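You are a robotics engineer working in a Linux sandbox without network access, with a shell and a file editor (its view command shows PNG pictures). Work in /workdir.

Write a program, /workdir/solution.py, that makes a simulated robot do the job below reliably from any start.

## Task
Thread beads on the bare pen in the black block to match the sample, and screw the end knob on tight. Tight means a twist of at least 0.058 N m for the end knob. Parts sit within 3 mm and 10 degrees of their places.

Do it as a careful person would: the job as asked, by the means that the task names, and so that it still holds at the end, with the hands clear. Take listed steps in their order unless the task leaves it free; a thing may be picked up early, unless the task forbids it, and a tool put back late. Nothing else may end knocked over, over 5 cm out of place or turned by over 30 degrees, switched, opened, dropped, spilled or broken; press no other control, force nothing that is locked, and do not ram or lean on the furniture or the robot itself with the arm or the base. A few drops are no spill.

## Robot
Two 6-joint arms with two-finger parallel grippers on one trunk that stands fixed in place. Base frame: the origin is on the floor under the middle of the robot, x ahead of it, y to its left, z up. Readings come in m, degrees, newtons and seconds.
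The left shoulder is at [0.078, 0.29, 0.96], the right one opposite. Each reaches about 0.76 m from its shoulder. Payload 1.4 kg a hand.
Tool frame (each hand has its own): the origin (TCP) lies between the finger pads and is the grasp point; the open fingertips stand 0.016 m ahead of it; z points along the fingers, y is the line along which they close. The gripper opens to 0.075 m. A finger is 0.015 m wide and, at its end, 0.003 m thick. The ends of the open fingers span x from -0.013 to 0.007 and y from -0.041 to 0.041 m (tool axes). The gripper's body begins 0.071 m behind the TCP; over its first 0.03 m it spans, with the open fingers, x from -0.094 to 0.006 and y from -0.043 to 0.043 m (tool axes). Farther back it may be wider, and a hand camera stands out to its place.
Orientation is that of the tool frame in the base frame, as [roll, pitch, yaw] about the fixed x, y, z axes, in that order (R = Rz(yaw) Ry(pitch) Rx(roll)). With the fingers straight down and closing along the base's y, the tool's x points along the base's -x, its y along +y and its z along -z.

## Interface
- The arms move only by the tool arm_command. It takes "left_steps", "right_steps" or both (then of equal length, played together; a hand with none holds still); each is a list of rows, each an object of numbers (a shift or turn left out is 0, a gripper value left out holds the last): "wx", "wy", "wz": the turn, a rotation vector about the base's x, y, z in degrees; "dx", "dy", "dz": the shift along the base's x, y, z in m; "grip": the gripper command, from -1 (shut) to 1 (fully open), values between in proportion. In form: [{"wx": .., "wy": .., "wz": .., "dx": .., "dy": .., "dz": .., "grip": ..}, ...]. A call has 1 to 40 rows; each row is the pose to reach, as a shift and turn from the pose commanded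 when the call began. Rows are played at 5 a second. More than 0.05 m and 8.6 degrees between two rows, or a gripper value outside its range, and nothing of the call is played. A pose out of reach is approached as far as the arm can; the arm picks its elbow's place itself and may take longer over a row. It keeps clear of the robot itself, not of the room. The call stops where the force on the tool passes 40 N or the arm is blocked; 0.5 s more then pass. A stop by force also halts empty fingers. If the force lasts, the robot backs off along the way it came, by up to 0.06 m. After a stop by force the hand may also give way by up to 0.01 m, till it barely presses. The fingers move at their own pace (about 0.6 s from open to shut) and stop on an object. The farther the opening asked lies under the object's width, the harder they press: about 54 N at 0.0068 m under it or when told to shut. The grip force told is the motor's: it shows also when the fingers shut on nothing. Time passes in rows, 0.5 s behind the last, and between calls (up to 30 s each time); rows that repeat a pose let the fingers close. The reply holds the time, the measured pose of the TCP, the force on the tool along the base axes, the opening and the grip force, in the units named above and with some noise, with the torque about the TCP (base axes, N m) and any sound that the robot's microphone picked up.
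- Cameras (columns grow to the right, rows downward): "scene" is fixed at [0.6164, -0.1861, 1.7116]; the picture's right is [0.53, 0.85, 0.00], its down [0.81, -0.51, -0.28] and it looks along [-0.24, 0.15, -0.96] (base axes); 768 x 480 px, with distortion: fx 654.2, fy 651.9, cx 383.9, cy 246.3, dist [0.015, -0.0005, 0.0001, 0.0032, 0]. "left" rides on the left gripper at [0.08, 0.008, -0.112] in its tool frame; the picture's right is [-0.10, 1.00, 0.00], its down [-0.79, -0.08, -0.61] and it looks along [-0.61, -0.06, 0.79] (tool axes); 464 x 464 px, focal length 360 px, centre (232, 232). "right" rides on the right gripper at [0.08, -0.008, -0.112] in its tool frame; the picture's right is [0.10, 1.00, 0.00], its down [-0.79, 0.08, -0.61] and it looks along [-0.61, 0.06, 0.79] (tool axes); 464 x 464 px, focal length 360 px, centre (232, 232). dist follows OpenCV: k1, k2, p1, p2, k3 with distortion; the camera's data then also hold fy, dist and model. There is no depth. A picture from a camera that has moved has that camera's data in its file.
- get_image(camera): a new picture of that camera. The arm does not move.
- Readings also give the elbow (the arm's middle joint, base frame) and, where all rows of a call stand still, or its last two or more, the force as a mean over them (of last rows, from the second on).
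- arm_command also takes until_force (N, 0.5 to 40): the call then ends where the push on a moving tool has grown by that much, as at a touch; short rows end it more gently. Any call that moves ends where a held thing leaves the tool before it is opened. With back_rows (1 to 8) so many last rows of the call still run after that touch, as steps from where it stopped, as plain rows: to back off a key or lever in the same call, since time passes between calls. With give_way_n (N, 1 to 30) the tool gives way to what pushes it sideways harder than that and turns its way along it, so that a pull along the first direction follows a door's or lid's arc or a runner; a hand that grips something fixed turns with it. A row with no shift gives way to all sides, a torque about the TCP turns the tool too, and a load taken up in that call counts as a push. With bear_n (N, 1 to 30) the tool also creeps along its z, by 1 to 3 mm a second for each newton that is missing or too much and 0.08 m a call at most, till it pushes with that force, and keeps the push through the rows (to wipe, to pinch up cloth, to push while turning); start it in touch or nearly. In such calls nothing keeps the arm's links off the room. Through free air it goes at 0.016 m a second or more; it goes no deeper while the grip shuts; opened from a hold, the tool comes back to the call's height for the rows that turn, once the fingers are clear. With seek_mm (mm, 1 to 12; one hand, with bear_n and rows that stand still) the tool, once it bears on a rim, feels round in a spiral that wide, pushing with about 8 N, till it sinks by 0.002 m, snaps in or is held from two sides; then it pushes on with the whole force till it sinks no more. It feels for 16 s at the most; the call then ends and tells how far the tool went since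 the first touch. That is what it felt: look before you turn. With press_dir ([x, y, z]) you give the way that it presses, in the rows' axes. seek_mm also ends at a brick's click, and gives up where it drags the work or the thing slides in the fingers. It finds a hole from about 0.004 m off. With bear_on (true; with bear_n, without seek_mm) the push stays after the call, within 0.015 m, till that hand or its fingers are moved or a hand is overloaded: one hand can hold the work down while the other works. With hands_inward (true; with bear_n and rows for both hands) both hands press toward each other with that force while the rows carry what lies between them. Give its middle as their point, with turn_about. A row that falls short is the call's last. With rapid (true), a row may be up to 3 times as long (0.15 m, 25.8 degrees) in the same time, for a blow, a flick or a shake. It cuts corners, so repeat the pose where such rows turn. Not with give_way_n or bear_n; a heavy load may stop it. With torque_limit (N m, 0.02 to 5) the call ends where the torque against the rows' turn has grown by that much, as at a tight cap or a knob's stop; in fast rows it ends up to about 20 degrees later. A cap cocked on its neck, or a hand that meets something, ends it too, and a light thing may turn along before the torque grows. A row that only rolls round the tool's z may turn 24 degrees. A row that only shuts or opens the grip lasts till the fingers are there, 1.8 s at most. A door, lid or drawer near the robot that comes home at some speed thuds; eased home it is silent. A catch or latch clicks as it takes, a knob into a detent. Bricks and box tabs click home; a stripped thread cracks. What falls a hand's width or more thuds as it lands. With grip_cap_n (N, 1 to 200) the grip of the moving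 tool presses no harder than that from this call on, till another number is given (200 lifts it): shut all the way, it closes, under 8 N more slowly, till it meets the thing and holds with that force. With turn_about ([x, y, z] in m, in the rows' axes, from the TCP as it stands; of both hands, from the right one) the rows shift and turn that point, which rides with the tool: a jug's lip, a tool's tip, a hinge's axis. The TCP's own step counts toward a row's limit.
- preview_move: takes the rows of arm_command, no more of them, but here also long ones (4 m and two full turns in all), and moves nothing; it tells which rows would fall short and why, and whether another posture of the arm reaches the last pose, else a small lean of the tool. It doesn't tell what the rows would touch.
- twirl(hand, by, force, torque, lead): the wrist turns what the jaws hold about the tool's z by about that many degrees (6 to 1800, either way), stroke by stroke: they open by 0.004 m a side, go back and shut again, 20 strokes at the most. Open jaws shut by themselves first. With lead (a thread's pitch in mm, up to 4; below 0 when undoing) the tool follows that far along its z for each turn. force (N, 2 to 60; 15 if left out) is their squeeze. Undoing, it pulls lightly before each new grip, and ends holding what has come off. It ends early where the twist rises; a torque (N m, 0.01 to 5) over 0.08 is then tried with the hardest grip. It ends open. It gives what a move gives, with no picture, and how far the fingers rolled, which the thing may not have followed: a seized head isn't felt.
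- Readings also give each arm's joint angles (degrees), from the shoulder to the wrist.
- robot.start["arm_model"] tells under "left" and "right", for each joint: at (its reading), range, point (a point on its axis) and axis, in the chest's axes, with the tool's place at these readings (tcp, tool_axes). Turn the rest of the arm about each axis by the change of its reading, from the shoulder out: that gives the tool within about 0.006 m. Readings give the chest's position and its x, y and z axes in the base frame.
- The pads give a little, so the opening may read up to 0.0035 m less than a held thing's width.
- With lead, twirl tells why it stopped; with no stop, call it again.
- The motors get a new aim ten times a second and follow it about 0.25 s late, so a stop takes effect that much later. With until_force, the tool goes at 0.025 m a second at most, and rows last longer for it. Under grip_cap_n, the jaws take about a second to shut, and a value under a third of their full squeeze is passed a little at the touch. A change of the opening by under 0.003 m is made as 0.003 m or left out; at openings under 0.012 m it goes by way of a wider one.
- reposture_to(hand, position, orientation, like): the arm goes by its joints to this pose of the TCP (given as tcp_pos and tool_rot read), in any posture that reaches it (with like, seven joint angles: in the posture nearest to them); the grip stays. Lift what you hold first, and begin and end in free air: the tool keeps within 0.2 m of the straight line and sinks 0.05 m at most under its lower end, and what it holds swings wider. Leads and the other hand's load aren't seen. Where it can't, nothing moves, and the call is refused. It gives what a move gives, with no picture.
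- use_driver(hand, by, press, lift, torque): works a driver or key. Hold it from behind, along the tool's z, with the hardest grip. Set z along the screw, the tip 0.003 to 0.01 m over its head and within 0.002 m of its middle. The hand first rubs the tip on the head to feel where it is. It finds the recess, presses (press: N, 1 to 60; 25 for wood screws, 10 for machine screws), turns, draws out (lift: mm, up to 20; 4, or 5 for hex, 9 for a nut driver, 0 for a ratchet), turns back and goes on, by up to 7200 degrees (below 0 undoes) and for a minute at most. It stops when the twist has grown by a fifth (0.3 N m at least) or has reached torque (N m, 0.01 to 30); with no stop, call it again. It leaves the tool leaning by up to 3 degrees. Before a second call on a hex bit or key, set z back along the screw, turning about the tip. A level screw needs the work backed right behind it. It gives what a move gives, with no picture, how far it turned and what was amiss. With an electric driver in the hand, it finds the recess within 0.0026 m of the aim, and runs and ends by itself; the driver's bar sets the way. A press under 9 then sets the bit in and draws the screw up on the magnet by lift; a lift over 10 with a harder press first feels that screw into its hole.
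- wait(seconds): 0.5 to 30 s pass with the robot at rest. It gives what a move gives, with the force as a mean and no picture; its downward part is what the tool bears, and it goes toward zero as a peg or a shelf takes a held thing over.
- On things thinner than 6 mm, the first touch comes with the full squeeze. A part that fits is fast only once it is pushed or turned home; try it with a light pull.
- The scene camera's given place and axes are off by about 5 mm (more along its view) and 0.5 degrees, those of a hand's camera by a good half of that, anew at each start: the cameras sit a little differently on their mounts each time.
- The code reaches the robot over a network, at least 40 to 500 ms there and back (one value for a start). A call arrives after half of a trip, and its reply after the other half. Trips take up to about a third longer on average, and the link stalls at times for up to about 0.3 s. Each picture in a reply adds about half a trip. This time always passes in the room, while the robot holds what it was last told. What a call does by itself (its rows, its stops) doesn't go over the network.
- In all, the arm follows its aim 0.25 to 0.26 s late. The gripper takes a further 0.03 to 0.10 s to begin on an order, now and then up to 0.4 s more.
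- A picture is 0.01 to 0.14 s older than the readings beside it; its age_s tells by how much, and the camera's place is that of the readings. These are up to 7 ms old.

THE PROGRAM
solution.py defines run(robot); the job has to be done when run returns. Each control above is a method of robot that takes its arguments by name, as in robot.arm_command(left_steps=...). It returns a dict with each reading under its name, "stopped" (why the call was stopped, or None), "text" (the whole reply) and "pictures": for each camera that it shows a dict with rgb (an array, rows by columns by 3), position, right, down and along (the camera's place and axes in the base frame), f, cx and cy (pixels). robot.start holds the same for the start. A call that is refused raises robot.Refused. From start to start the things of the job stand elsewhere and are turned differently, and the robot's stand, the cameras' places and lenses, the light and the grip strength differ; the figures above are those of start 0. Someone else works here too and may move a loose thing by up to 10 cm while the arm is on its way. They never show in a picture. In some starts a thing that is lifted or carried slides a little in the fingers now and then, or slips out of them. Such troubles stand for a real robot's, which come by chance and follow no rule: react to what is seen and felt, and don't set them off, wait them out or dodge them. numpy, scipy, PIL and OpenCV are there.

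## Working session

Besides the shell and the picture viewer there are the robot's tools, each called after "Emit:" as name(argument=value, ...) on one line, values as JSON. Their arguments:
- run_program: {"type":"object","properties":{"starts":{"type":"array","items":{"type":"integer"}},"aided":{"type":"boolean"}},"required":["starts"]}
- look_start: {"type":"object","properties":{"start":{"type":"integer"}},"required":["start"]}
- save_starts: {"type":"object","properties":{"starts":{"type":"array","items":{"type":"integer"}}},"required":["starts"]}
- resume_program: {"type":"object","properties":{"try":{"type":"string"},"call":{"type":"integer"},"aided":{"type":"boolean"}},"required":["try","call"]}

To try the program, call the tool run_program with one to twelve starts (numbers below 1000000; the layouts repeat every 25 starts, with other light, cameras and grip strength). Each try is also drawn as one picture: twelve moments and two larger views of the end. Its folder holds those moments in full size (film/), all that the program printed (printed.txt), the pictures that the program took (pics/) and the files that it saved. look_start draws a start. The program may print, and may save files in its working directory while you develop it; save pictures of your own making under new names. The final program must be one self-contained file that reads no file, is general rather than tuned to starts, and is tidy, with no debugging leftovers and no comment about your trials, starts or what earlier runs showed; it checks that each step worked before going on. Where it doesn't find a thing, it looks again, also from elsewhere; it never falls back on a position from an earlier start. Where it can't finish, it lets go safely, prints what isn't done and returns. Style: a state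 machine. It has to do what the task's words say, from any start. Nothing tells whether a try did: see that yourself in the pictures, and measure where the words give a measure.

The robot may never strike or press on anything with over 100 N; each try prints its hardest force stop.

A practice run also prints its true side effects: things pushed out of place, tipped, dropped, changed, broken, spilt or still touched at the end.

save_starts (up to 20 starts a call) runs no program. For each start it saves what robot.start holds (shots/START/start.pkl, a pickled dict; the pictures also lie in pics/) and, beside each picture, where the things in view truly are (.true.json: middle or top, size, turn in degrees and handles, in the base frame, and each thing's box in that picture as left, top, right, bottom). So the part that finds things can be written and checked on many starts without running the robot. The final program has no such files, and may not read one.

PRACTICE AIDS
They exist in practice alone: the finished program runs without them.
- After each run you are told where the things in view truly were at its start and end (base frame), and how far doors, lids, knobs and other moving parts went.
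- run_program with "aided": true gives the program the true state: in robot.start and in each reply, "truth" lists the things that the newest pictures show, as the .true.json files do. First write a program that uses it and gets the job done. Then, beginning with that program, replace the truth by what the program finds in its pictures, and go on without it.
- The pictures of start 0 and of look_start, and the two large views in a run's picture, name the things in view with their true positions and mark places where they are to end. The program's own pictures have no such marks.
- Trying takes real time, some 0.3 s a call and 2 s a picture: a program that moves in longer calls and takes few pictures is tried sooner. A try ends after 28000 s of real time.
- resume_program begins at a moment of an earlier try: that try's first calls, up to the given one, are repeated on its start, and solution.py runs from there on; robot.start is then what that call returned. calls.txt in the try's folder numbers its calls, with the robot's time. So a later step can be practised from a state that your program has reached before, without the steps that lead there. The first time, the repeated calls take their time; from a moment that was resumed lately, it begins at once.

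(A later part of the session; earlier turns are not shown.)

```bash
cd /workdir; sed -n 282,428p src/g_job.py
```

```text
                    self.tried.append(grasp)
                    return self.pick
        self.thing = things[self.failures["rake", self.done] % len(things)]
        return self.rake

    def afterwards(self, grasp):
        """The cost of what follows from a grasp; one that cannot thread has to put its part down."""
        way = self.threading(grasp.arm, grasp.tilt)
        repeats = sum(each.arm is grasp.arm and abs(each.azimuth - grasp.azimuth) < 15 * DEG for each in self.tried)
        return 3 * repeats + (way.cost if way else 20)

    def obstacles(self, but=None):
        """Balls that cover the pens and the loose parts."""
        return self.rig.towers + [np.r_[thing.place, thing.kind.radius] for thing in self.things if thing is not but]

    def grasps(self, thing, angles, least):
        """The ways to take a part that leave the hand at least so much room, each with its cost."""
        others = self.obstacles(but=thing)
        for arm, (tilt, swing) in product(self.arms, np.radians(angles)):
            azimuth = arm.bearing(thing.place) + swing
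            pose = hand_pose(thing.place, azimuth, tilt, grip_point(thing.kind, tilt))
            q = arm.solve(pose, 2 * DEG)
            if q is None or not self.ground.shows(pose.times(arm.mount()).p + ABOVE, thing.place, others):
                continue
            for spare, penalty in ((21 * MM, 0), (11 * MM, 2)):
                opening = 2 * thing.kind.radius + spare
                room = self.ground.room(arm.balls(q, opening), others, int(thing.raised))
                if room > least:
                    cost = (abs(tilt / DEG - 36) + abs(swing / DEG) / 5) / 8 + strain(q) / 2 + penalty
                    cost += np.interp(room / MM, [-6, 3, 10], [35, 3.5, 0])
                    yield cost, Grasp(arm, azimuth, tilt, opening, room)
                if room > 10 * MM:
                    break

    def close_in(self, arm, pose, opening):
        """Go to above a pose at the chosen part, and return the hand's sighting of the part from there."""
        self.rig.park(self.rig.other(arm))
        self.rig.travel(arm, pose.moved(ABOVE), opening)
        self.things.remove(self.thing)
        seen = self.sight(arm, self.thing.place, 15 * MM)
        if seen.share < (0.4 if self.kind is KNOB else 0.6) or self.kind.oddness(seen.colour) > 1.3:
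            raise Trouble(f"the {self.kind.name} is no longer where it was")
        return seen

    def pick(self):
        """Take the part under the hand's camera and lift it.

        A view from above and the height at which the fingertips touch down give the part's place;
        the flat view from between the fingers only centres it sideways.
        """
        arm, azimuth, tilt, opening, room = self.grasp
        offset = grip_point(self.kind, tilt)
        above = self.close_in(arm, hand_pose(self.thing.place, azimuth, tilt, offset), opening)
        place = above.view.at_height(above.pixel, self.thing.place[2])
        self.rig.land(arm, offset, place + 22 * MM * UP, 3 * MM, 3 * MM)
        self.rig.hover(arm, offset, place, 2.5 * MM, 2.5 * MM)
        height = self.rig.touch_down(arm) + self.kind.half
        if abs(height - place[2]) > 6 * MM:
            raise Trouble("the fingertips meet something at another height than the part's foot")
        if height < place[2] + np.clip(room, 0, 3 * MM):        # or else the hand may rest on a neighbour
            place = above.view.at_height(above.pixel, height)
        close = self.sight(arm, place, 3 * MM)
        if close.share > 0.6:
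            side = close.view.across(place)
            place += side * (side @ (close.view.on_plane(close.pixel, place) - place))
        self.rig.land(arm, offset, place, 1.3 * MM, 0.9 * MM)
        if norm(place - arm.pose.at(offset)) > 3 * MM:
            raise Trouble("the fingers do not get to the part")
        self.rig.grip(arm, 0, 6)                    # slowly, so that the part neither tips nor shoots out
        self.rig.grip(arm, 0)
        self.held = arm.pose.local(place) * [1, 0, 1]
        self.check_hold()
        self.rig.rise(arm)
        askew = arm.width < 2 * self.kind.radius - 2.4 * MM and len(self.tried) < 4
        return self.align if self.threading(arm, tilt) and not askew else self.set_down

    def rake_plan(self):
        """The roomiest way to rest the side of the shut fingers on the part's edge and draw it into easier reach."""
        thing, plans, others = self.thing, [], self.obstacles(but=self.thing)
        lean = np.sign(min(arm.distance(thing.place) for arm in self.arms) - 0.3)
        for arm, (tilt, swing), side in product(self.arms, np.radians(RAKING), (1, -1)):
            bearing, offset = arm.bearing(thing.place), NAIL * [1, -side * lean, 1]
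            onward = lean * heading(bearing)
            edge = thing.place + thing.kind.half * UP + 4 * MM * onward
            pose = hand_pose(edge, bearing + swing, lean * tilt, offset, side * 90 * DEG)
            ends = [arm.solve(pose.moved(-way * onward), 8 * DEG) for way in (0, DRAW)]
            if all(q is not None for q in ends):
                room = min(self.ground.room(arm.balls(q, 0), others) for q in ends)
                if room > -6 * MM:
                    cost = strain(ends[0]) + np.interp(room / MM, [-6, 0, 12], [30, 6, 0])
                    plans.append(Raking(cost, arm, pose, offset, -DRAW * onward))
        for plan in sorted(plans, key=lambda each: each.cost):
            if not thing.raised and self.rig.can_descend(plan.arm, plan.pose.moved(plan.way), 0):
                note("  rake", plan.arm.name, plan.cost, plan.arm.solve(plan.pose) / DEG)
                return plan
        raise Trouble(f"the {self.kind.name} is out of reach")

    def rake(self):
        """Draw a part that no grasp reaches toward the robot, or out from under the robot's plate."""
        _, arm, pose, offset, way = self.rake_plan()
        above = self.close_in(arm, pose.moved(way), 0)
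        place = above.view.at_height(above.pixel, self.thing.place[2])
        edge = pose.at(offset) + place - self.thing.place
        if arm.distance(place + way) < arm.distance(place):
            self.rig.land(arm, offset, edge + 22 * MM * UP, 3 * MM, 3 * MM)
            self.rig.hover(arm, offset, edge, 6 * MM, 2 * MM)
            self.rig.touch_down(arm)
            depth = 10 * MM
        else:                           # the plate leaves no room for a run-up, and the folded arm is stiff
            self.rig.land(arm, offset, edge + way + 8 * MM * UP, 2 * MM, 2 * MM)
            self.rig.follow(arm, self.rig.line(arm, arm.pose, arm.pose.moved(-way)))
            depth = (arm.pose.at(offset) - edge)[2] + 3 * MM
        start, pressed = arm.pose, arm.pose.moved(-depth * UP)
        drawn = pressed.moved(1.25 * way)                       # the pressing hand trails by the excess
        self.rig.follow(arm, self.rig.line(arm, start, pressed) + self.rig.line(arm, pressed, drawn))
        shift = 0.8 * flat(arm.pose.at(offset) - start.at(offset))      # and the part slips behind the hand
        self.things.insert(0, Thing(self.kind, place + shift))
        note("  raked", (arm.pose.at(offset) - start.at(offset)) * 1e3, (start.at(offset) - edge) * 1e3, DEV['calls'][-1][2][arm.name + '_contact_force'])
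        self.rig.rise(arm)
        return self.choose

    def sight(self, arm, place, reach):
        """A hand's sighting of the next part within reach of a place."""
        view, kind = self.rig.look(arm), DOME if self.kind is KNOB else self.kind
        mask = np.maximum(view.standing(), view.mask(kind))
        seen = examine(view, kind, place, view.pixels(reach, place), mask)
        if reach > 5 * MM:
            seen = examine(view, kind, view.at_height(seen.pixel, place[2]), 3, mask)
        note("  sight", view.id, kind.name, view.at_height(seen.pixel, place[2]) * 1e3, "%.2f %.2f" % (seen.share, kind.oddness(seen.colour)), seen.pixel - view.project(place))
        return seen

    def holding(self):
        return -1 * MM < 2 * self.kind.radius - self.grasp.arm.width < 4 * MM

    def check_hold(self):
        if not self.holding():
            raise Trouble(f"the fingers do not hold the {self.kind.name}")

    # ------------------------------------------------------------ threading

    def over_pen(self, arm, azimuth, tilt, height, offset):
        """The joints that hold a part on the pen's axis at a height, if there is room for the arm."""
        q = arm.solve(hand_pose(flat(self.pen) + height * UP, azimuth, tilt, offset))
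        if q is None or self.ground.room(arm.balls(q, AJAR), tower(self.sample)) < 12 * MM:
            return None
        return q
```

```bash
cd /workdir; sed -i 's/shift = 0.8 \* flat/shift = 0.9 * flat/' src/g_job.py; cat build.sh; ./build.sh final; grep -nE "note\(|DEV|pickle|open\(" solution.py; awk 'length>120' solution.py | wc -l; wc -l solution.py; python -m pyflakes solution.py 2>/dev/null | head; python -c "import solution"; cp solution.py dev/solution_final_candidate4.py; rm -rf dev/src_candidate4; cp -r src dev/src_candidate4
```

```text
#!/bin/sh
# build.sh [final | extra files...]
cd /workdir
cat src/*.py > dev/prog.py
if [ "$1" = final ]; then grep -v '^ *\(note(\|DEV\.\)' dev/prog.py > solution.py; else cat dev/prog.py "$@" dev/foot.py > solution.py; fi
python -m py_compile solution.py && wc -l solution.py
1694 solution.py
0
1694 solution.py
```

Emit:
run_program(starts=[3010,3023,3024,3008,3012,3015,3000,3001,3003,3006,3017,3020])

```text
start 3010: the program ran to its end; ended at 2410 s after 1039 calls; force stops 0; side effects: none; picture: runs/070_start3010/film.png
truly, at the start (base frame, m): gold spacer bead middle [0.733, -0.039, 0.744], turned -95.0 degrees; purple round bead middle [0.38, 0.067, 0.747], turned 104.0 degrees; white faceted bead middle [0.482, 0.04, 0.745], turned -123.0 degrees; pink melon bead middle [0.469, -0.022, 0.748], turned -44.0 degrees; teal round bead middle [0.371, -0.079, 0.747], turned 6.0 degrees; gold spacer bead middle [0.661, 0.0, 0.744], turned -124.0 degrees; end knob middle [0.416, -0.056, 0.748], turned -157.0 degrees; pin board middle [0.529, -0.12, 0.747], turned -90.0 degrees; blue faceted bead middle [0.555, -0.12, 0.755], turned -90.0 degrees; pin board middle [0.529, 0.14, 0.747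], turned -90.0 degrees; bare pen middle [0.561, 0.01, 0.822], turned -90.0 degrees; pen block middle [0.561, 0.01, 0.764], turned -90.0 degrees; yellow round bead middle [0.607, 0.14, 0.757], turned -90.0 degrees; sample stand middle [0.605, 0.252, 0.823], turned -51.0 degrees; sliding lid middle [0.516, 0.412, 0.749], turned 0.0 degrees
truly, at the end (base frame, m): gold spacer bead middle [0.562, 0.009, 0.887], turned -54.0 degrees; purple round bead middle [0.563, 0.009, 0.835], turned 107.0 degrees; white faceted bead middle [0.563, 0.009, 0.847], turned -113.0 degrees; pink melon bead middle [0.563, 0.009, 0.86], turned -32.0 degrees; teal round bead middle [0.563, 0.009, 0.876], turned 16.0 degrees; gold spacer bead middle [0.562, 0.009, 0.824], turned -99.0 degrees; end knob middle [0.563, 0.01, 0.898], turned 108.0 degrees
sample: gold, purple, white, pink, teal, gold, knob
pick: a place is out of the right arm's reach
the gold is on the rod
the purple is on the rod
the white is on the rod
the pink is on the rod
the teal is on the rod
the gold is on the rod
the knob is on the rod
the knob's twist is 0.008 N m
the knob's twist is 0.027 N m
the knob's twist is 0.034 N m
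the knob's twist is 0.047 N m
the knob's twist is 0.064 N m
the knob's twist is 0.048 N m
the knob's twist is 0.074 N m
the knob's twist is 0.082 N m
done: the beads match the sample and the knob is tight

start 3023: the program ran to its end; ended at 2774 s after 1168 calls; force stops 0; side effects: none; picture: runs/070_start3023/film.png
truly, at the start (base frame, m): gold spacer bead middle [0.467, 0.161, 0.744], turned 157.0 degrees; purple round bead middle [0.548, 0.212, 0.747], turned 56.0 degrees; white faceted bead middle [0.431, -0.087, 0.745], turned -147.0 degrees; pink melon bead middle [0.428, 0.121, 0.748], turned 150.0 degrees; teal round bead middle [0.5, 0.353, 0.747], turned 84.0 degrees; gold spacer bead middle [0.586, 0.043, 0.744], turned -161.0 degrees; end knob middle [0.705, -0.036, 0.748], turned -112.0 degrees; pin board middle [0.529, 0.24, 0.747], turned -90.0 degrees; bare pen middle [0.561, 0.11, 0.822], turned -90.0 degrees; pen block middle [0.561, 0.11, 0.764], turned -90.0 degrees; pin board middle [0.529, -0.02, 0.747], turned -90.0 degrees; yellow round bead middle [0.607, 0.24, 0.757], turned -90.0 degrees; blue faceted bead middle [0.555, -0.02, 0.755], turned -90.0 degrees; sliding lid middle [0.516, 0.512, 0.749], turned 0.0 degrees; sample stand middle [0.706, 0.274, 0.823], turned -88.0 degrees
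truly, at the end (base frame, m): gold spacer bead middle [0.563, 0.11, 0.887], turned 177.0 degrees; purple round bead middle [0.563, 0.11, 0.835], turned 71.0 degrees; white faceted bead middle [0.563, 0.11, 0.847], turned 170.0 degrees; pink melon bead middle [0.563, 0.11, 0.86], turned 84.0 degrees; teal round bead middle [0.563, 0.11, 0.876], turned -8.0 degrees; gold spacer bead middle [0.563, 0.11, 0.824], turned -155.0 degrees; end knob middle [0.563, 0.111, 0.898], turned 171.0 degrees
sample: gold, purple, white, pink, teal, gold, knob
pick: the gold is no longer where it was
pick: the left arm stopped: it fell short
the gold is on the rod
align: the part does not line up with the rod
the purple is on the rod
the white is on the rod
the pink is on the rod
the teal is on the rod
pick: the left arm stopped: it fell short
the gold is on the rod
pick: a place is out of the right arm's reach
pick: a place is out of the right arm's reach
pick: a place is out of the right arm's reach
the knob is on the rod
the knob's twist is 0.016 N m
the knob's twist is 0.022 N m
the knob's twist is 0.042 N m
the knob's twist is 0.061 N m
the knob's twist is 0.065 N m
the knob's twist is 0.072 N m
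the knob's twist is 0.079 N m
done: the beads match the sample and the knob is tight

start 3024: the program ran to its end; ended at 2252 s after 959 calls; force stops 0; side effects: none; picture: runs/070_start3024/film.png
truly, at the start (base frame, m): gold spacer bead middle [0.362, -0.092, 0.744], turned 177.0 degrees; purple round bead middle [0.365, -0.306, 0.747], turned 129.0 degrees; white faceted bead middle [0.41, -0.448, 0.745], turned 149.0 degrees; pink melon bead middle [0.228, -0.21, 0.748], turned 70.0 degrees; teal round bead middle [0.293, -0.173, 0.747], turned 64.0 degrees; gold spacer bead middle [0.361, -0.163, 0.744], turned -169.0 degrees; end knob middle [0.402, -0.198, 0.748], turned 53.0 degrees; blue faceted bead middle [0.343, -0.371, 0.755], turned -135.0 degrees; pin board middle [0.325, -0.353, 0.747], turned -135.0 degrees; bare pen middle [0.439, -0.284, 0.822], turned -135.0 degrees; pen block middle [0.439, -0.284, 0.764], turned -135.0 degrees; pin board middle [0.508, -0.169, 0.747], turned -135.0 degrees; yellow round bead middle [0.564, -0.224, 0.757], turned -135.0 degrees
truly, at the end (base frame, m): gold spacer bead middle [0.443, -0.285, 0.887], turned -156.0 degrees; purple round bead middle [0.443, -0.284, 0.835], turned -164.0 degrees; white faceted bead middle [0.443, -0.285, 0.847], turned -94.0 degrees; pink melon bead middle [0.443, -0.285, 0.86], turned 28.0 degrees; teal round bead middle [0.443, -0.285, 0.876], turned 70.0 degrees; gold spacer bead middle [0.443, -0.284, 0.824], turned -103.0 degrees; end knob middle [0.443, -0.285, 0.898], turned 2.0 degrees
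sample: gold, purple, white, pink, teal, gold, knob
pick: the gold is no longer where it was
the gold is on the rod
the purple is on the rod
the white is on the rod
the pink is on the rod
the teal is on the rod
the gold is on the rod
the knob is on the rod
the knob's twist is 0.001 N m
the knob's twist is 0.016 N m
the knob's twist is 0.012 N m
the knob's twist is 0.007 N m
the knob's twist is 0.031 N m
the knob's twist is 0.025 N m
the knob's twist is 0.048 N m
the knob's twist is 0.054 N m
the knob's twist is 0.080 N m
the knob's twist is 0.081 N m
done: the beads match the sample and the knob is tight

start 3008: the program ran to its end; ended at 1997 s after 774 calls; force stops 0; side effects: none; picture: runs/070_start3008/film.png
truly, at the start (base frame, m): gold spacer bead middle [0.33, -0.266, 0.744], turned -60.0 degrees; purple round bead middle [0.361, -0.303, 0.747], turned 173.0 degrees; white faceted bead middle [0.262, -0.255, 0.745], turned -122.0 degrees; pink melon bead middle [0.336, -0.146, 0.748], turned 110.0 degrees; teal round bead middle [0.2, -0.429, 0.747], turned 66.0 degrees; gold spacer bead middle [0.412, -0.032, 0.744], turned -76.0 degrees; end knob middle [0.286, -0.177, 0.748], turned -48.0 degrees; blue faceted bead middle [0.343, -0.371, 0.755], turned -135.0 degrees; pin board middle [0.324, -0.353, 0.747], turned -135.0 degrees; bare pen middle [0.439, -0.284, 0.822], turned -135.0 degrees; pen block middle [0.439, -0.284, 0.764], turned -135.0 degrees; yellow round bead middle [0.564, -0.224, 0.757], turned -135.0 degrees; pin board middle [0.508, -0.169, 0.747], turned -135.0 degrees
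truly, at the end (base frame, m): gold spacer bead middle [0.44, -0.283, 0.887], turned -31.0 degrees; purple round bead middle [0.44, -0.283, 0.835], turned -124.0 degrees; white faceted bead middle [0.44, -0.283, 0.847], turned 17.0 degrees; pink melon bead middle [0.441, -0.283, 0.86], turned 140.0 degrees; teal round bead middle [0.44, -0.283, 0.876], turned -173.0 degrees; gold spacer bead middle [0.44, -0.283, 0.824], turned -47.0 degrees; end knob middle [0.44, -0.283, 0.898], turned -150.0 degrees
sample: gold, purple, white, pink, teal, gold, knob
the gold is on the rod
the purple is on the rod
the white is on the rod
the pink is on the rod
the teal is on the rod
the gold is on the rod
the knob is on the rod
the knob's twist is 0.039 N m
the knob's twist is 0.056 N m
the knob's twist is 0.067 N m
the knob's twist is 0.092 N m
done: the beads match the sample and the knob is tight

start 3012: the program ran to its end; ended at 2202 s after 888 calls; force stops 0; side effects: none; picture: runs/070_start3012/film.png
truly, at the start (base frame, m): gold spacer bead middle [0.221, -0.375, 0.744], turned -118.0 degrees; purple round bead middle [0.299, -0.249, 0.747], turned -26.0 degrees; white faceted bead middle [0.357, -0.409, 0.755], turned -130.0 degrees; pink melon bead middle [0.497, -0.348, 0.748], turned 24.0 degrees; teal round bead middle [0.352, -0.289, 0.747], turned 77.0 degrees; gold spacer bead middle [0.536, -0.061, 0.744], turned -76.0 degrees; end knob middle [0.355, -0.19, 0.748], turned 61.0 degrees; blue faceted bead middle [0.343, -0.371, 0.755], turned -135.0 degrees; pin board middle [0.324, -0.353, 0.747], turned -135.0 degrees; bare pen middle [0.439, -0.284, 0.822], turned -135.0 degrees; pen block middle [0.439, -0.284, 0.764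], turned -135.0 degrees; yellow round bead middle [0.564, -0.224, 0.757], turned -135.0 degrees; pin board middle [0.508, -0.169, 0.747], turned -135.0 degrees
truly, at the end (base frame, m): gold spacer bead middle [0.442, -0.285, 0.887], turned -47.0 degrees; purple round bead middle [0.442, -0.285, 0.835], turned -34.0 degrees; white faceted bead middle [0.442, -0.285, 0.847], turned -56.0 degrees; pink melon bead middle [0.442, -0.285, 0.86], turned 90.0 degrees; teal round bead middle [0.442, -0.285, 0.876], turned 80.0 degrees; gold spacer bead middle [0.442, -0.285, 0.824], turned -48.0 degrees; end knob middle [0.442, -0.285, 0.898], turned -13.0 degrees
sample: gold, purple, white, pink, teal, gold, knob
the gold is on the rod
the purple is on the rod
the white is on the rod
the pink is on the rod
pick: the teal is no longer where it was
the teal is on the rod
the gold is on the rod
the knob is on the rod
the knob's twist is -0.001 N m
the knob's twist is 0.041 N m
the knob's twist is 0.058 N m
the knob's twist is 0.042 N m
the knob's twist is 0.071 N m
the knob's twist is 0.080 N m
the knob's twist is 0.096 N m
done: the beads match the sample and the knob is tight

start 3015: the program ran to its end; ended at 2269 s after 829 calls; force stops 0; side effects: none; picture: runs/070_start3015/film.png
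truly, at the start (base frame, m): gold spacer bead middle [0.222, -0.398, 0.744], turned 16.0 degrees; purple round bead middle [0.551, -0.291, 0.747], turned -154.0 degrees; white faceted bead middle [0.307, -0.207, 0.745], turned 103.0 degrees; pink melon bead middle [0.371, -0.24, 0.748], turned -25.0 degrees; teal round bead middle [0.386, -0.329, 0.747], turned -18.0 degrees; gold spacer bead middle [0.474, -0.375, 0.744], turned 161.0 degrees; end knob middle [0.513, -0.044, 0.748], turned 65.0 degrees; bare pen middle [0.439, -0.284, 0.822], turned -135.0 degrees; pin board middle [0.325, -0.353, 0.747], turned -135.0 degrees; blue faceted bead middle [0.343, -0.371, 0.755], turned -135.0 degrees; pen block middle [0.439, -0.284, 0.764], turned -135.0 degrees; pin board middle [0.508, -0.169, 0.747], turned -135.0 degrees; yellow round bead middle [0.564, -0.224, 0.757], turned -135.0 degrees
truly, at the end (base frame, m): gold spacer bead middle [0.441, -0.284, 0.887], turned 125.0 degrees; purple round bead middle [0.441, -0.284, 0.835], turned -110.0 degrees; white faceted bead middle [0.441, -0.284, 0.847], turned 113.0 degrees; pink melon bead middle [0.441, -0.284, 0.86], turned 24.0 degrees; teal round bead middle [0.441, -0.284, 0.876], turned 38.0 degrees; gold spacer bead middle [0.441, -0.284, 0.824], turned -143.0 degrees; end knob middle [0.441, -0.284, 0.898], turned -8.0 degrees
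sample: gold, purple, white, pink, teal, gold, knob
the gold is on the rod
the purple is on the rod
the white is on the rod
the pink is on the rod
the teal is on the rod
the gold is on the rod
the knob is on the rod
the knob's twist is 0.029 N m
the knob's twist is 0.048 N m
the knob's twist is 0.051 N m
the knob's twist is 0.068 N m
the knob's twist is 0.077 N m
the knob's twist is 0.075 N m
done: the beads match the sample and the knob is tight

start 3000: the program ran to its end; ended at 2105 s after 864 calls; force stops 0; side effects: none; picture: runs/070_start3000/film.png
truly, at the start (base frame, m): gold spacer bead middle [0.407, 0.001, 0.744], turned -122.0 degrees; purple round bead middle [0.354, 0.098, 0.747], turned -84.0 degrees; white faceted bead middle [0.394, 0.229, 0.745], turned 21.0 degrees; pink melon bead middle [0.329, -0.196, 0.748], turned -31.0 degrees; teal round bead middle [0.395, 0.051, 0.747], turned 113.0 degrees; gold spacer bead middle [0.665, 0.108, 0.744], turned -4.0 degrees; end knob middle [0.351, -0.078, 0.748], turned -58.0 degrees; sample stand middle [0.487, 0.229, 0.823], turned -76.0 degrees; pin board middle [0.479, 0.14, 0.747], turned -90.0 degrees; bare pen middle [0.511, 0.01, 0.822], turned -90.0 degrees; pin board middle [0.479, -0.12, 0.747], turned -90.0 degrees; pen block middle [0.511, 0.01, 0.764], turned -90.0 degrees; blue faceted bead middle [0.505, -0.12, 0.755], turned -90.0 degrees; yellow round bead middle [0.557, 0.14, 0.757], turned -90.0 degrees; sliding lid middle [0.466, 0.412, 0.749], turned 0.0 degrees
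truly, at the end (base frame, m): gold spacer bead middle [0.517, 0.012, 0.824], turned -146.0 degrees; purple round bead middle [0.516, 0.012, 0.835], turned -84.0 degrees; white faceted bead middle [0.516, 0.012, 0.847], turned -21.0 degrees; pink melon bead middle [0.516, 0.011, 0.86], turned -36.0 degrees; teal round bead middle [0.516, 0.011, 0.876], turned 82.0 degrees; gold spacer bead middle [0.516, 0.011, 0.887], turned -55.0 degrees; end knob middle [0.516, 0.012, 0.898], turned -153.0 degrees
sample: gold, purple, white, pink, teal, gold, knob
the gold is on the rod
the purple is on the rod
pick: the white is no longer where it was
the white is on the rod
the pink is on the rod
the teal is on the rod
the gold is on the rod
the knob is on the rod
the knob's twist is 0.029 N m
the knob's twist is 0.048 N m
the knob's twist is 0.057 N m
the knob's twist is 0.074 N m
the knob's twist is 0.080 N m
done: the beads match the sample and the knob is tight

start 3001: the program ran to its end; ended at 1893 s after 802 calls; force stops 0; side effects: none; picture: runs/070_start3001/film.png
truly, at the start (base frame, m): gold spacer bead middle [0.355, 0.029, 0.744], turned 132.0 degrees; purple round bead middle [0.339, -0.129, 0.747], turned -64.0 degrees; white faceted bead middle [0.38, -0.061, 0.745], turned 146.0 degrees; pink melon bead middle [0.601, -0.033, 0.748], turned -105.0 degrees; teal round bead middle [0.446, 0.017, 0.747], turned -159.0 degrees; gold spacer bead middle [0.409, -0.229, 0.744], turned 81.0 degrees; end knob middle [0.678, -0.039, 0.748], turned -51.0 degrees; bare pen middle [0.511, -0.04, 0.822], turned -90.0 degrees; pin board middle [0.479, -0.17, 0.747], turned -90.0 degrees; pin board middle [0.479, 0.09, 0.747], turned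 -90.0 degrees; blue faceted bead middle [0.505, -0.17, 0.755], turned -90.0 degrees; pen block middle [0.511, -0.04, 0.764], turned -90.0 degrees; yellow round bead middle [0.557, 0.09, 0.757], turned -90.0 degrees; sliding lid middle [0.466, 0.362, 0.749], turned 0.0 degrees; sample stand middle [0.632, 0.181, 0.823], turned -101.0 degrees
truly, at the end (base frame, m): gold spacer bead middle [0.513, -0.039, 0.824], turned 110.0 degrees; purple round bead middle [0.513, -0.039, 0.835], turned -70.0 degrees; white faceted bead middle [0.513, -0.039, 0.847], turned 130.0 degrees; pink melon bead middle [0.513, -0.039, 0.86], turned -89.0 degrees; teal round bead middle [0.513, -0.039, 0.876], turned 172.0 degrees; gold spacer bead middle [0.513, -0.039, 0.887], turned 119.0 degrees; end knob middle [0.512, -0.039, 0.898], turned -105.0 degrees
sample: gold, purple, white, pink, teal, gold, knob
the gold is on the rod
the purple is on the rod
the white is on the rod
the pink is on the rod
the teal is on the rod
the gold is on the rod
the knob is on the rod
the knob's twist is 0.031 N m
the knob's twist is 0.050 N m
the knob's twist is 0.075 N m
the knob's twist is 0.080 N m
done: the beads match the sample and the knob is tight

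start 3003: the program ran to its end; ended at 2142 s after 955 calls; force stops 1, the hardest at 40 N; side effects: none; picture: runs/070_start3003/film.png
truly, at the start (base frame, m): gold spacer bead middle [0.586, -0.136, 0.744], turned -146.0 degrees; purple round bead middle [0.538, 0.203, 0.747], turned 83.0 degrees; white faceted bead middle [0.439, -0.036, 0.745], turned 118.0 degrees; pink melon bead middle [0.443, 0.07, 0.748], turned 35.0 degrees; teal round bead middle [0.41, 0.029, 0.747], turned 28.0 degrees; gold spacer bead middle [0.489, -0.034, 0.744], turned 12.0 degrees; end knob middle [0.525, 0.027, 0.748], turned -166.0 degrees; pin board middle [0.416, 0.19, 0.747], turned -45.0 degrees; bare pen middle [0.531, 0.121, 0.822], turned -45.0 degrees; yellow round bead middle [0.472, 0.245, 0.757], turned -45.0 degrees; pen block middle [0.531, 0.121, 0.764], turned -45.0 degrees; sample stand middle [0.475, 0.35, 0.823], turned -49.0 degrees; pin board middle [0.6, 0.006, 0.747], turned -45.0 degrees; blue faceted bead middle [0.619, 0.025, 0.755], turned -45.0 degrees
truly, at the end (base frame, m): gold spacer bead middle [0.532, 0.12, 0.887], turned -126.0 degrees; purple round bead middle [0.532, 0.12, 0.835], turned 33.0 degrees; white faceted bead middle [0.532, 0.12, 0.847], turned 114.0 degrees; pink melon bead middle [0.532, 0.12, 0.86], turned -8.0 degrees; teal round bead middle [0.532, 0.12, 0.876], turned -7.0 degrees; gold spacer bead middle [0.532, 0.12, 0.824], turned -18.0 degrees; end knob middle [0.532, 0.12, 0.898], turned 34.0 degrees
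sample: gold, purple, white, pink, teal, gold, knob
the gold is on the rod
the purple is on the rod
pick: the white is no longer where it was
the white is on the rod
the pink is on the rod
the teal is on the rod
pick: the left arm stopped: stopped in row 4 (left hand): the force on the tool passed its limit at 40 N (the readings are from after the stop); the commanded pose is now the measured one
the gold is on the rod
the knob is on the rod
the knob's twist is -0.009 N m
the knob's twist is 0.045 N m
the knob's twist is 0.074 N m
the knob's twist is 0.059 N m
the knob's twist is 0.072 N m
the knob's twist is 0.086 N m
done: the beads match the sample and the knob is tight

start 3006: the program ran to its end; ended at 2382 s after 932 calls; force stops 0; side effects: none; picture: runs/070_start3006/film.png
truly, at the start (base frame, m): gold spacer bead middle [0.436, 0.107, 0.744], turned 61.0 degrees; purple round bead middle [0.338, 0.128, 0.747], turned 28.0 degrees; white faceted bead middle [0.359, 0.07, 0.745], turned 133.0 degrees; pink melon bead middle [0.411, -0.137, 0.748], turned 125.0 degrees; teal round bead middle [0.314, -0.113, 0.747], turned 179.0 degrees; gold spacer bead middle [0.544, -0.015, 0.744], turned -180.0 degrees; end knob middle [0.353, -0.007, 0.748], turned -10.0 degrees; bare pen middle [0.511, 0.06, 0.822], turned -90.0 degrees; pin board middle [0.479, 0.19, 0.747], turned -90.0 degrees; pen block middle [0.511, 0.06, 0.764], turned -90.0 degrees; pin board middle [0.479, -0.07, 0.747], turned -90.0 degrees; sample stand middle [0.525, 0.276, 0.823], turned -95.0 degrees; blue faceted bead middle [0.505, -0.07, 0.755], turned -90.0 degrees; yellow round bead middle [0.557, 0.19, 0.757], turned -90.0 degrees; sliding lid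 middle [0.466, 0.462, 0.749], turned 0.0 degrees
truly, at the end (base frame, m): gold spacer bead middle [0.512, 0.059, 0.824], turned 66.0 degrees; purple round bead middle [0.512, 0.059, 0.835], turned 41.0 degrees; white faceted bead middle [0.512, 0.059, 0.847], turned 132.0 degrees; pink melon bead middle [0.512, 0.059, 0.86], turned 150.0 degrees; teal round bead middle [0.512, 0.059, 0.876], turned 170.0 degrees; gold spacer bead middle [0.512, 0.059, 0.887], turned 161.0 degrees; end knob middle [0.512, 0.059, 0.898], turned -91.0 degrees
sample: gold, purple, white, pink, teal, gold, knob
the gold is on the rod
pick: the purple is no longer where it was
the purple is on the rod
the white is on the rod
the pink is on the rod
the teal is on the rod
the gold is on the rod
the knob is on the rod
the knob's twist is 0.045 N m
the knob's twist is 0.042 N m
the knob's twist is 0.050 N m
the knob's twist is 0.058 N m
the knob's twist is 0.075 N m
the knob's twist is 0.075 N m
the knob's twist is 0.092 N m
done: the beads match the sample and the knob is tight

start 3017: the program ran to its end; ended at 2495 s after 966 calls; force stops 0; side effects: none; picture: runs/070_start3017/film.png
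truly, at the start (base frame, m): gold spacer bead middle [0.494, 0.131, 0.744], turned -143.0 degrees; purple round bead middle [0.62, 0.134, 0.747], turned -54.0 degrees; white faceted bead middle [0.448, 0.077, 0.745], turned -22.0 degrees; pink melon bead middle [0.469, 0.274, 0.748], turned 37.0 degrees; teal round bead middle [0.522, -0.098, 0.747], turned 75.0 degrees; gold spacer bead middle [0.645, 0.054, 0.744], turned 49.0 degrees; end knob middle [0.491, -0.191, 0.748], turned -168.0 degrees; pin board middle [0.547, -0.06, 0.747], turned -93.0 degrees; sliding lid middle [0.516, 0.462, 0.749], turned 0.0 degrees; blue faceted bead middle [0.573, -0.061, 0.755], turned -93.0 degrees; bare pen middle [0.561, 0.06, 0.822], turned -90.0 degrees; pen block middle [0.561, 0.06, 0.764], turned -90.0 degrees
truly, at the end (base frame, m): gold spacer bead middle [0.563, 0.06, 0.824], turned 145.0 degrees; purple round bead middle [0.563, 0.059, 0.835], turned -61.0 degrees; white faceted bead middle [0.563, 0.06, 0.847], turned -68.0 degrees; pink melon bead middle [0.563, 0.06, 0.86], turned -37.0 degrees; teal round bead middle [0.563, 0.06, 0.876], turned 30.0 degrees; gold spacer bead middle [0.563, 0.06, 0.887], turned 23.0 degrees; end knob middle [0.563, 0.06, 0.898], turned 74.0 degrees
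sample: gold, purple, white, pink, teal, gold, knob
the gold is on the rod
the purple is on the rod
the white is on the rod
align: the pink did not go onto the rod
the pink is on the rod
the teal is on the rod
the gold is on the rod
the knob is on the rod
the knob's twist is 0.027 N m
the knob's twist is 0.051 N m
the knob's twist is 0.057 N m
the knob's twist is 0.051 N m
the knob's twist is 0.066 N m
the knob's twist is 0.069 N m
the knob's twist is 0.081 N m
done: the beads match the sample and the knob is tight

start 3020: the program ran to its end; ended at 2176 s after 956 calls; force stops 0; side effects: none; picture: runs/070_start3020/film.png
truly, at the start (base frame, m): gold spacer bead middle [0.431, -0.081, 0.754], turned -118.0 degrees; purple round bead middle [0.281, 0.049, 0.747], turned 118.0 degrees; white faceted bead middle [0.404, -0.017, 0.745], turned 146.0 degrees; pink melon bead middle [0.285, -0.046, 0.748], turned -10.0 degrees; teal round bead middle [0.327, -0.165, 0.747], turned 99.0 degrees; gold spacer bead middle [0.389, 0.052, 0.744], turned 127.0 degrees; end knob middle [0.534, 0.085, 0.748], turned 165.0 degrees; bare pen middle [0.461, 0.06, 0.822], turned -90.0 degrees; pen block middle [0.461, 0.06, 0.764], turned -90.0 degrees; pin board middle [0.429, 0.19, 0.747], turned -90.0 degrees; pin board middle [0.508, -0.116, 0.747], turned -107.0 degrees; blue faceted bead middle [0.532, -0.124, 0.755], turned -107.0 degrees; sample stand middle [0.431, 0.29, 0.823], turned -59.0 degrees; yellow round bead middle [0.507, 0.19, 0.757], turned -90.0 degrees
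truly, at the end (base frame, m): gold spacer bead middle [0.462, 0.059, 0.824], turned -129.0 degrees; purple round bead middle [0.462, 0.059, 0.835], turned 118.0 degrees; white faceted bead middle [0.462, 0.059, 0.847], turned 132.0 degrees; pink melon bead middle [0.462, 0.059, 0.86], turned -12.0 degrees; teal round bead middle [0.462, 0.059, 0.876], turned 101.0 degrees; gold spacer bead middle [0.462, 0.059, 0.887], turned 101.0 degrees; end knob middle [0.462, 0.06, 0.898], turned 44.0 degrees
sample: gold, purple, white, pink, teal, gold, knob
the gold is on the rod
the purple is on the rod
the white is on the rod
align: the part does not line up with the rod
the pink is on the rod
the teal is on the rod
the gold is on the rod
the knob is on the rod
the knob's twist is 0.024 N m
the knob's twist is 0.045 N m
the knob's twist is 0.069 N m
the knob's twist is 0.078 N m
the knob's twist is 0.078 N m
done: the beads match the sample and the knob is tight
```

```bash
cd /workdir; ls runs/070_start3003 | head; wc -l runs/070_start3003/calls.txt; grep -n -i "force\|stop" runs/070_start3003/calls.txt | head -20; sed -n 1,5p runs/070_start3003/calls.txt | cut -c1-250; cat dev/w83.py; ls runs/070_start3003/pics | wc -l
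```

```text
calls.txt
film
film.png
pics
printed.txt
solution.py
955 runs/070_start3003/calls.txt
1 0.8 s reposture_to
2 6.2 s arm_command
3 6.3 s get_image
4 10.4 s arm_command
5 10.5 s get_image
import sys,glob,cv2,numpy as np
from common import sheet,lab
run=sys.argv[1]; a,b=int(sys.argv[2]),int(sys.argv[3])
fs=sorted(glob.glob(f'/workdir/runs/{run}/pics/*.png'),key=lambda f:int(f.split('/')[-1].split('_')[0]))
print(len(fs),[f.split('/')[-1][:-4] for f in fs[-60:]])
ims=[lab(cv2.resize(cv2.imread(f)[...,::-1][90:330,112:352].copy(),(200,200),interpolation=cv2.INTER_AREA),f.split('/')[-1][:-4]) for f in fs[a:b or None]]
sheet(ims,7,'a.png')
242
```

View /workdir/runs/070_start3003/film.png

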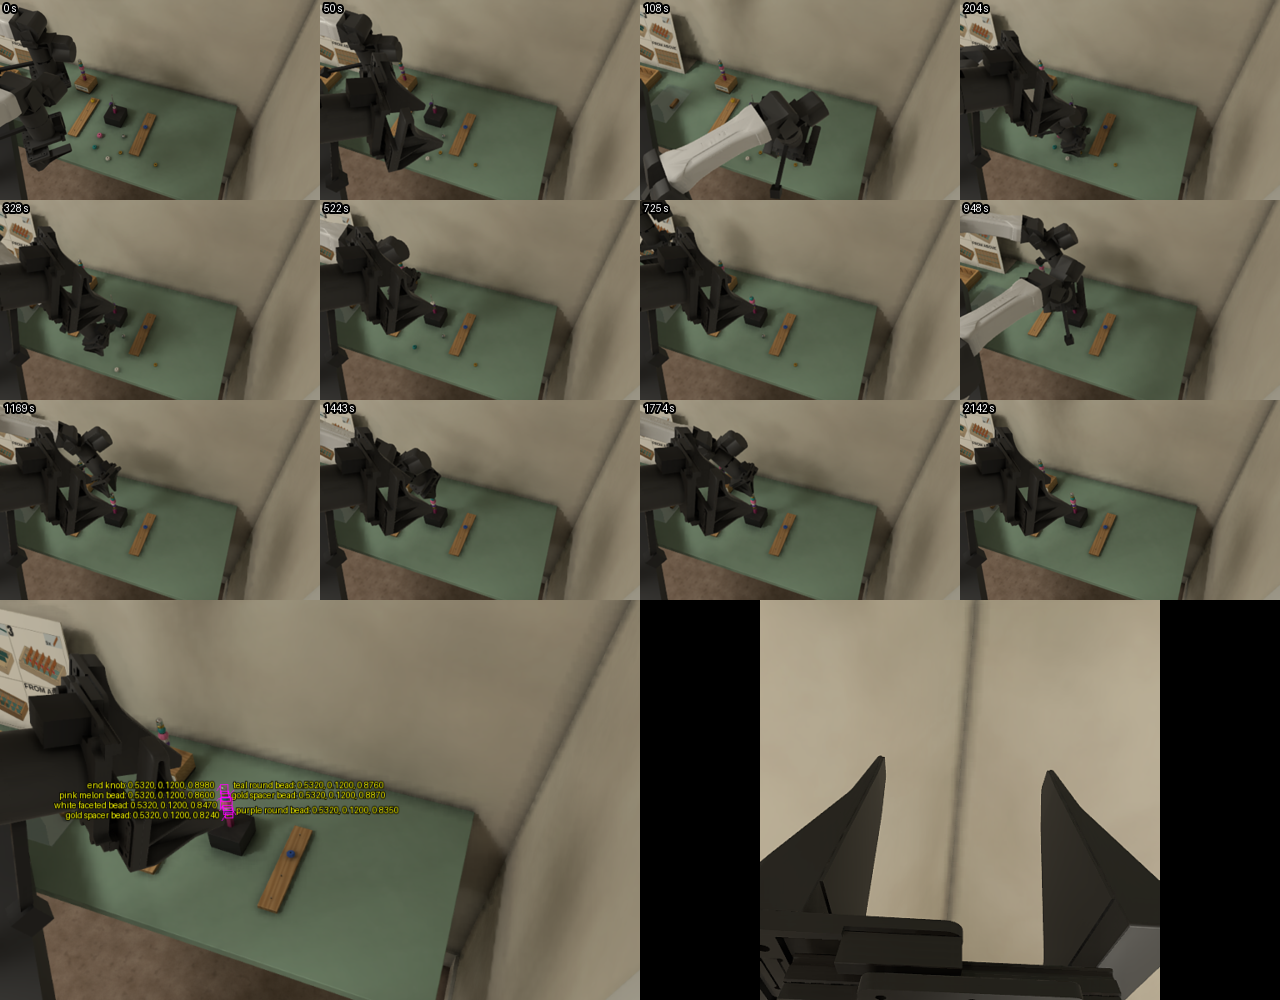

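```bash
cd /workdir; cat src/c_rig.py
```

```text
class Rig:
    """Moves the two arms and takes their pictures."""

    LEVERS = np.array([0.76, 0.76, 0.55, 0.3, 0.2, 0.02])    # bounds on the TCP's way per radian
    EASINGS = sorted(product(np.arange(0, 0.12, 0.003), np.arange(0, 45, 4) * DEG), key=lambda e: e[0] + 0.3 * e[1])

    def __init__(self, robot):
        self.robot = robot
        self.arms = [Arm(name, robot.start) for name in ("left", "right")]
        self.ground = Ground()
        self.towers = []                # balls that cover the pen and the sample

    def anchor(self, arm):
        """Command the arm to where it stands. That makes its aim known, unless the other hand is too near."""
        orientation = Rotation.from_matrix(arm.read.R).as_euler("xyz", degrees=True).tolist()
        try:
            reply = self.robot.reposture_to(hand=arm.name, position=arm.read.p.tolist(), orientation=orientation,
                                            like=np.insert(arm.q / DEG, 2, 0).tolist())
        except self.robot.Refused:
            return self.move(arm, [arm.q])
        arm.aim, arm.adrift = arm.q, False
        arm.update(reply)

    def other(self, arm):
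        return self.arms[arm is self.arms[0]]

    def look(self, arm):
        return View(arm, self.robot.get_image(camera=arm.name)["pictures"][arm.name])

    def steps(self, start, path):
        """A joint path, divided so finely that each step makes one row."""
        steps = []
        for end in path:
            way = abs(end - start)
            count = int(max(way @ self.LEVERS / 0.048, way.sum() / (8.4 * DEG))) + 1
            steps += list(np.linspace(start, end, count + 1)[1:])
            start = end
        return steps

    def move(self, arm, path, opening=None, **options):
        """Lead the arm's aim along a joint path and let it come to rest."""
        steps, arm.landed = self.steps(arm.aim, [*path, path[-1]]), False
        while steps:
            batch, steps = steps[:40], steps[40:]
            start, rows = arm.chain(arm.aim)[2], []
            for q in batch:
                tool = arm.chain(q)[2]
                values = np.r_[tool.p - start.p, turn_between(start.R, tool.R) / DEG]
                rows.append(dict(zip(("dx", "dy", "dz", "wx", "wy", "wz"), values.tolist())))
                if opening is not None:
                    rows[-1]["grip"] = float(np.clip(2 * opening / OPEN - 1, -1, 1))
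            reply = self.robot.arm_command(**{arm.name + "_steps": rows}, **options)
            arm.update(reply, batch)
            self.other(arm).update(reply)
            arm.aim = batch[-1]
            if reply["stopped"] or "out of reach" in reply["text"] or norm(tool.p - arm.read.p) > 0.04:
                arm.aim, arm.adrift = arm.q, True
                raise Trouble(f"the {arm.name} arm stopped: {reply['stopped'] or 'it fell short'}")

    def grip(self, arm, opening, force=200):
        self.move(arm, [arm.aim] * 2, opening, grip_cap_n=force)

    def mean_twist(self, arm, count):
        """The torque on the resting tool about the vertical, as the mean of some readings."""
        return np.mean([self.robot.wait(seconds=0.5)[arm.name + "_ft_torque"][2] for _ in range(count)])

    def follow(self, arm, path, opening=None):
        """Take the joints themselves along a path, aiming ahead of it by their drag."""
        steps = np.array([arm.q] + self.steps(arm.q, path))
        lead, aims = np.clip(arm.aim - arm.q, -arm.DRAG, arm.DRAG), []
        for step, change in zip(steps[1:], np.diff(steps, axis=0)):
            lead = np.clip(lead + 4 * change, -arm.DRAG, arm.DRAG)
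            aims.append(step + lead)
        self.move(arm, aims, opening)

    def joints(self, arm, pose):
        q = arm.solve(pose, 0)
        if q is None:
            raise Trouble(f"a move is out of the {arm.name} arm's reach")
        return q

    def line(self, arm, start, end):
        """Joint angles along the straight way between two true poses."""
        swing = turn_between(start.R, end.R)
        count = int(max(norm(end.p - start.p) / 0.02, norm(swing) / (6 * DEG))) + 1
        return [self.joints(arm, Pose(start.p + part * (end.p - start.p), turn(part * swing) @ start.R))
                for part in np.arange(1, count + 1) / count]

    def climb(self, arm, pose):
        """Joint angles from a true pose up to cruising height; the hand draws back or leans as it must."""
        height, outward, path = max(0, CRUISE - pose.at(CORNER)[2]), heading(arm.bearing(pose.p)), []
        back, axis = outward * np.sign(0.3 - arm.distance(pose.p)), np.cross(outward, UP)
        for lift in np.linspace(0, height, int(height / 0.02) + 2):
            ways = (arm.solve(Pose(pose.p + lift * UP + shift * back, turn(lean * axis) @ pose.R), 2 * DEG * (lift > 0))
                    for shift, lean in self.EASINGS)
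            path.append(next((q for q in ways if q is not None), None))
            if path[-1] is None:
                raise Trouble(f"a move is out of the {arm.name} arm's reach")
        return path

    def can_descend(self, arm, pose, opening):
        """Whether the hand can come down to a true pose past everything that stands."""
        try:
            return all(self.ground.room(arm.balls(q, opening), self.towers) > 0 for q in self.climb(arm, pose)[2:])
        except Trouble:
            return False

    def rise(self, arm):
        if arm.pose.at(CORNER)[2] < CRUISE - 5 * MM:
            self.follow(arm, self.climb(arm, arm.pose)[1:])

    def gap(self, arm, q, width, other_q=None):
        """The room between this arm at q and the other one."""
        other = self.other(arm)
        return gap_between(arm.balls(q, width), other.balls(other.q if other_q is None else other_q, other.width))

    def travel(self, arm, goal, opening=None):
        """Go up, across and down to a true pose, clear of the other arm."""
        rise, fall = self.climb(arm, arm.pose)[1:], self.climb(arm, goal)[::-1]
        for via in [[]] + [[arm.solve(arm.home(bearing * DEG))] for bearing in (-5, 25)]:
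            across = self.steps(rise[-1], via + fall[:1])
            rooms = [min(self.gap(arm, q, arm.width) - 0.012, self.ground.room(arm.balls(q, arm.width), self.towers))
                     for q in rise[-1:] + across]
            if min(rooms) > min(0, rooms[0] - 2 * MM):
                return self.follow(arm, rise + across + fall[1:], opening)
        raise Trouble(f"the {arm.name} arm has no free way")

    def land(self, arm, offset, point, level, height):
        """Stop a point of the tool at a place, within a level and a height tolerance if it can.

        Friction makes small steps uneven, so each try comes in briskly from above.
        """
        aim = arm.q + arm.change(point - arm.pose.at(offset))
        run_up = arm.run_up(aim)
        aim += arm.aim - arm.q if arm.landed else -np.sign(run_up) * arm.DRAG
        for attempt in range(7):
            if aim[2] < arm.STRAIGHT:
                raise Trouble(f"a place is out of the {arm.name} arm's reach")
            self.move(arm, [aim + part * run_up for part in (1, 1, 2 / 3, 1 / 3, 0)])
            arm.landed, arm.sense = True, -np.sign(run_up)
            miss = point - arm.pose.at(offset)
            note("    land", miss * 1e3, (point - arm.crossing(offset, point[2])) * 1e3)
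            if norm(point - arm.crossing(offset, point[2])) < level and abs(miss[2]) < height:
                break
            aim = aim + arm.change(miss) * (0.5 if attempt else 0.8)

    def hover(self, arm, offset, point, height, tolerance):
        """Stop at a height over a place, so that sinking leads to it."""
        fall = arm.fall(offset)
        self.land(arm, offset, point + height * fall / fall[2], tolerance, 2.5 * MM)

    def dip(self, arm, angle):
        """Turn the shoulder alone downward; its drag grows with the arm's reach."""
        drag = (0.3 + 1.15 * arm.distance(arm.pose.p)) * DEG
        self.move(arm, [arm.q + np.eye(6)[1] * part * (drag + angle) for part in (0.3, 0.5, 0.7, 0.85, 1)])

    def sink(self, arm, offset, height):
        """Lower a point of the tool to a height, on the line that the shoulder gives it."""
        self.dip(arm, (height - arm.pose.at(offset)[2]) / arm.fall(offset)[2])

    def touch_down(self, arm):
        """Sink until the fingertips rest lightly on what is under them, and return its height."""
        def lowest():
            return arm.pose.at([CORNER, HEEL])[:, 2].min() - abs(arm.pose.R[2, 1]) * arm.width / 2

        for _ in range(7):
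            shoulder, height = arm.q[1], lowest()
            self.dip(arm, 0.8 * DEG)
            note("    touch %.2f %.1f" % ((arm.q[1] - shoulder) / DEG, lowest() * 1e3), DEV['calls'][-1][2][arm.name + '_contact_force'])
            if arm.q[1] - shoulder < 0.25 * DEG or height - lowest() < 0.5 * MM:
                return lowest()
        raise Trouble("the fingertips do not meet the table")

    def parking(self, arm):
        """The pose in which an arm waits, clear of the walls."""
        perches = (arm.perch(bearing) for bearing in np.radians([-10, 0, 10, 20]))
        return next((pose for pose in perches if self.ground.room(arm.balls(arm.solve(pose), OPEN)) > 0.04), arm.home())

    def park(self, arm):
        """Take an arm out of the way; with the hands apart, both can be anchored."""
        pose = self.parking(arm)
        if norm(arm.pose.p - pose.p) > 0.03:
            self.travel(arm, pose)
        for each in self.arms:
            if each.adrift:
                self.anchor(each)


def gap_between(first, second):
    return np.min(norm(first[:, None, :3] - second[:, :3]) - first[:, None, 3] - second[:, 3])
```

```bash
cd /workdir; awk '$2>640 && $2<860' runs/070_start3003/calls.txt | awk '{printf "%s:%s:%s  ", $1,$2,substr($4,1,5)}'; echo; ls runs/070_start3003/pics | head -6; cat runs/070_start3003/pics/$(ls runs/070_start3003/pics | grep json | head -5 | tail -1)
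```

```text
249:644.3:arm_c  250:644.4:get_i  251:646.8:arm_c  252:646.9:get_i  253:647.1:get_i  254:649.6:arm_c  255:652.0:arm_c  256:654.2:arm_c  257:656.6:arm_c  258:659.0:arm_c  259:661.2:arm_c  260:661.2:get_i  261:661.4:get_i  262:663.3:arm_c  263:664.5:arm_c  264:665.9:arm_c  265:668.5:arm_c  266:668.6:get_i  267:675.2:arm_c  268:683.8:arm_c  269:685.2:arm_c  270:685.3:get_i  271:688.2:arm_c  272:691.2:arm_c  273:694.0:arm_c  274:695.8:arm_c  275:697.5:arm_c  276:697.6:get_i  277:700.3:arm_c  278:701.6:arm_c  279:702.4:repos  280:703.5:arm_c  281:709.1:arm_c  282:709.9:repos  283:711.1:arm_c  284:719.8:arm_c  285:724.6:arm_c  286:724.7:get_i  287:732.8:arm_c  288:732.9:get_i  289:740.4:arm_c  290:740.5:get_i  291:744.8:arm_c  292:744.8:get_i  293:751.3:arm_c  294:751.4:get_i  295:758.3:arm_c  296:763.1:arm_c  297:763.2:get_i  298:769.5:arm_c  299:769.6:get_i  300:775.7:arm_c  301:775.8:get_i  302:780.7:arm_c  303:780.8:get_i  304:783.8:arm_c  305:783.9:get_i  306:795.1:arm_c  307:796.3:arm_c  308:796.4:get_i  309:798.7:arm_c  310:800.9:arm_c  311:802.7:arm_c  312:804.5:arm_c  313:804.5:get_i  314:806.8:arm_c  315:809.0:arm_c  316:811.2:arm_c  317:813.8:arm_c  318:815.0:arm_c  319:820.4:arm_c  320:826.8:arm_c  321:833.3:arm_c  322:833.3:get_i  323:835.8:arm_c  324:838.2:arm_c  325:840.4:arm_c  326:840.5:get_i  327:840.6:get_i  328:842.9:arm_c  329:845.1:arm_c  330:847.3:arm_c  331:849.5:arm_c  332:851.7:arm_c  333:853.9:arm_c  334:856.1:arm_c  335:856.2:get_i  336:856.3:get_i  337:858.6:arm_c  
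000_left.json
000_left.png
000_right.json
000_right.png
000_scene.json
000_scene.png
{"position": [0.1663, 0.2616, 1.1127], "right": [0.5118, 0.8585, 0.0314], "down": [0.4995, -0.327, 0.8022], "along": [0.6989, -0.395, -0.5963], "f": 360.5, "cx": 232.0, "cy": 232.0, "age_s": 0.047}
```

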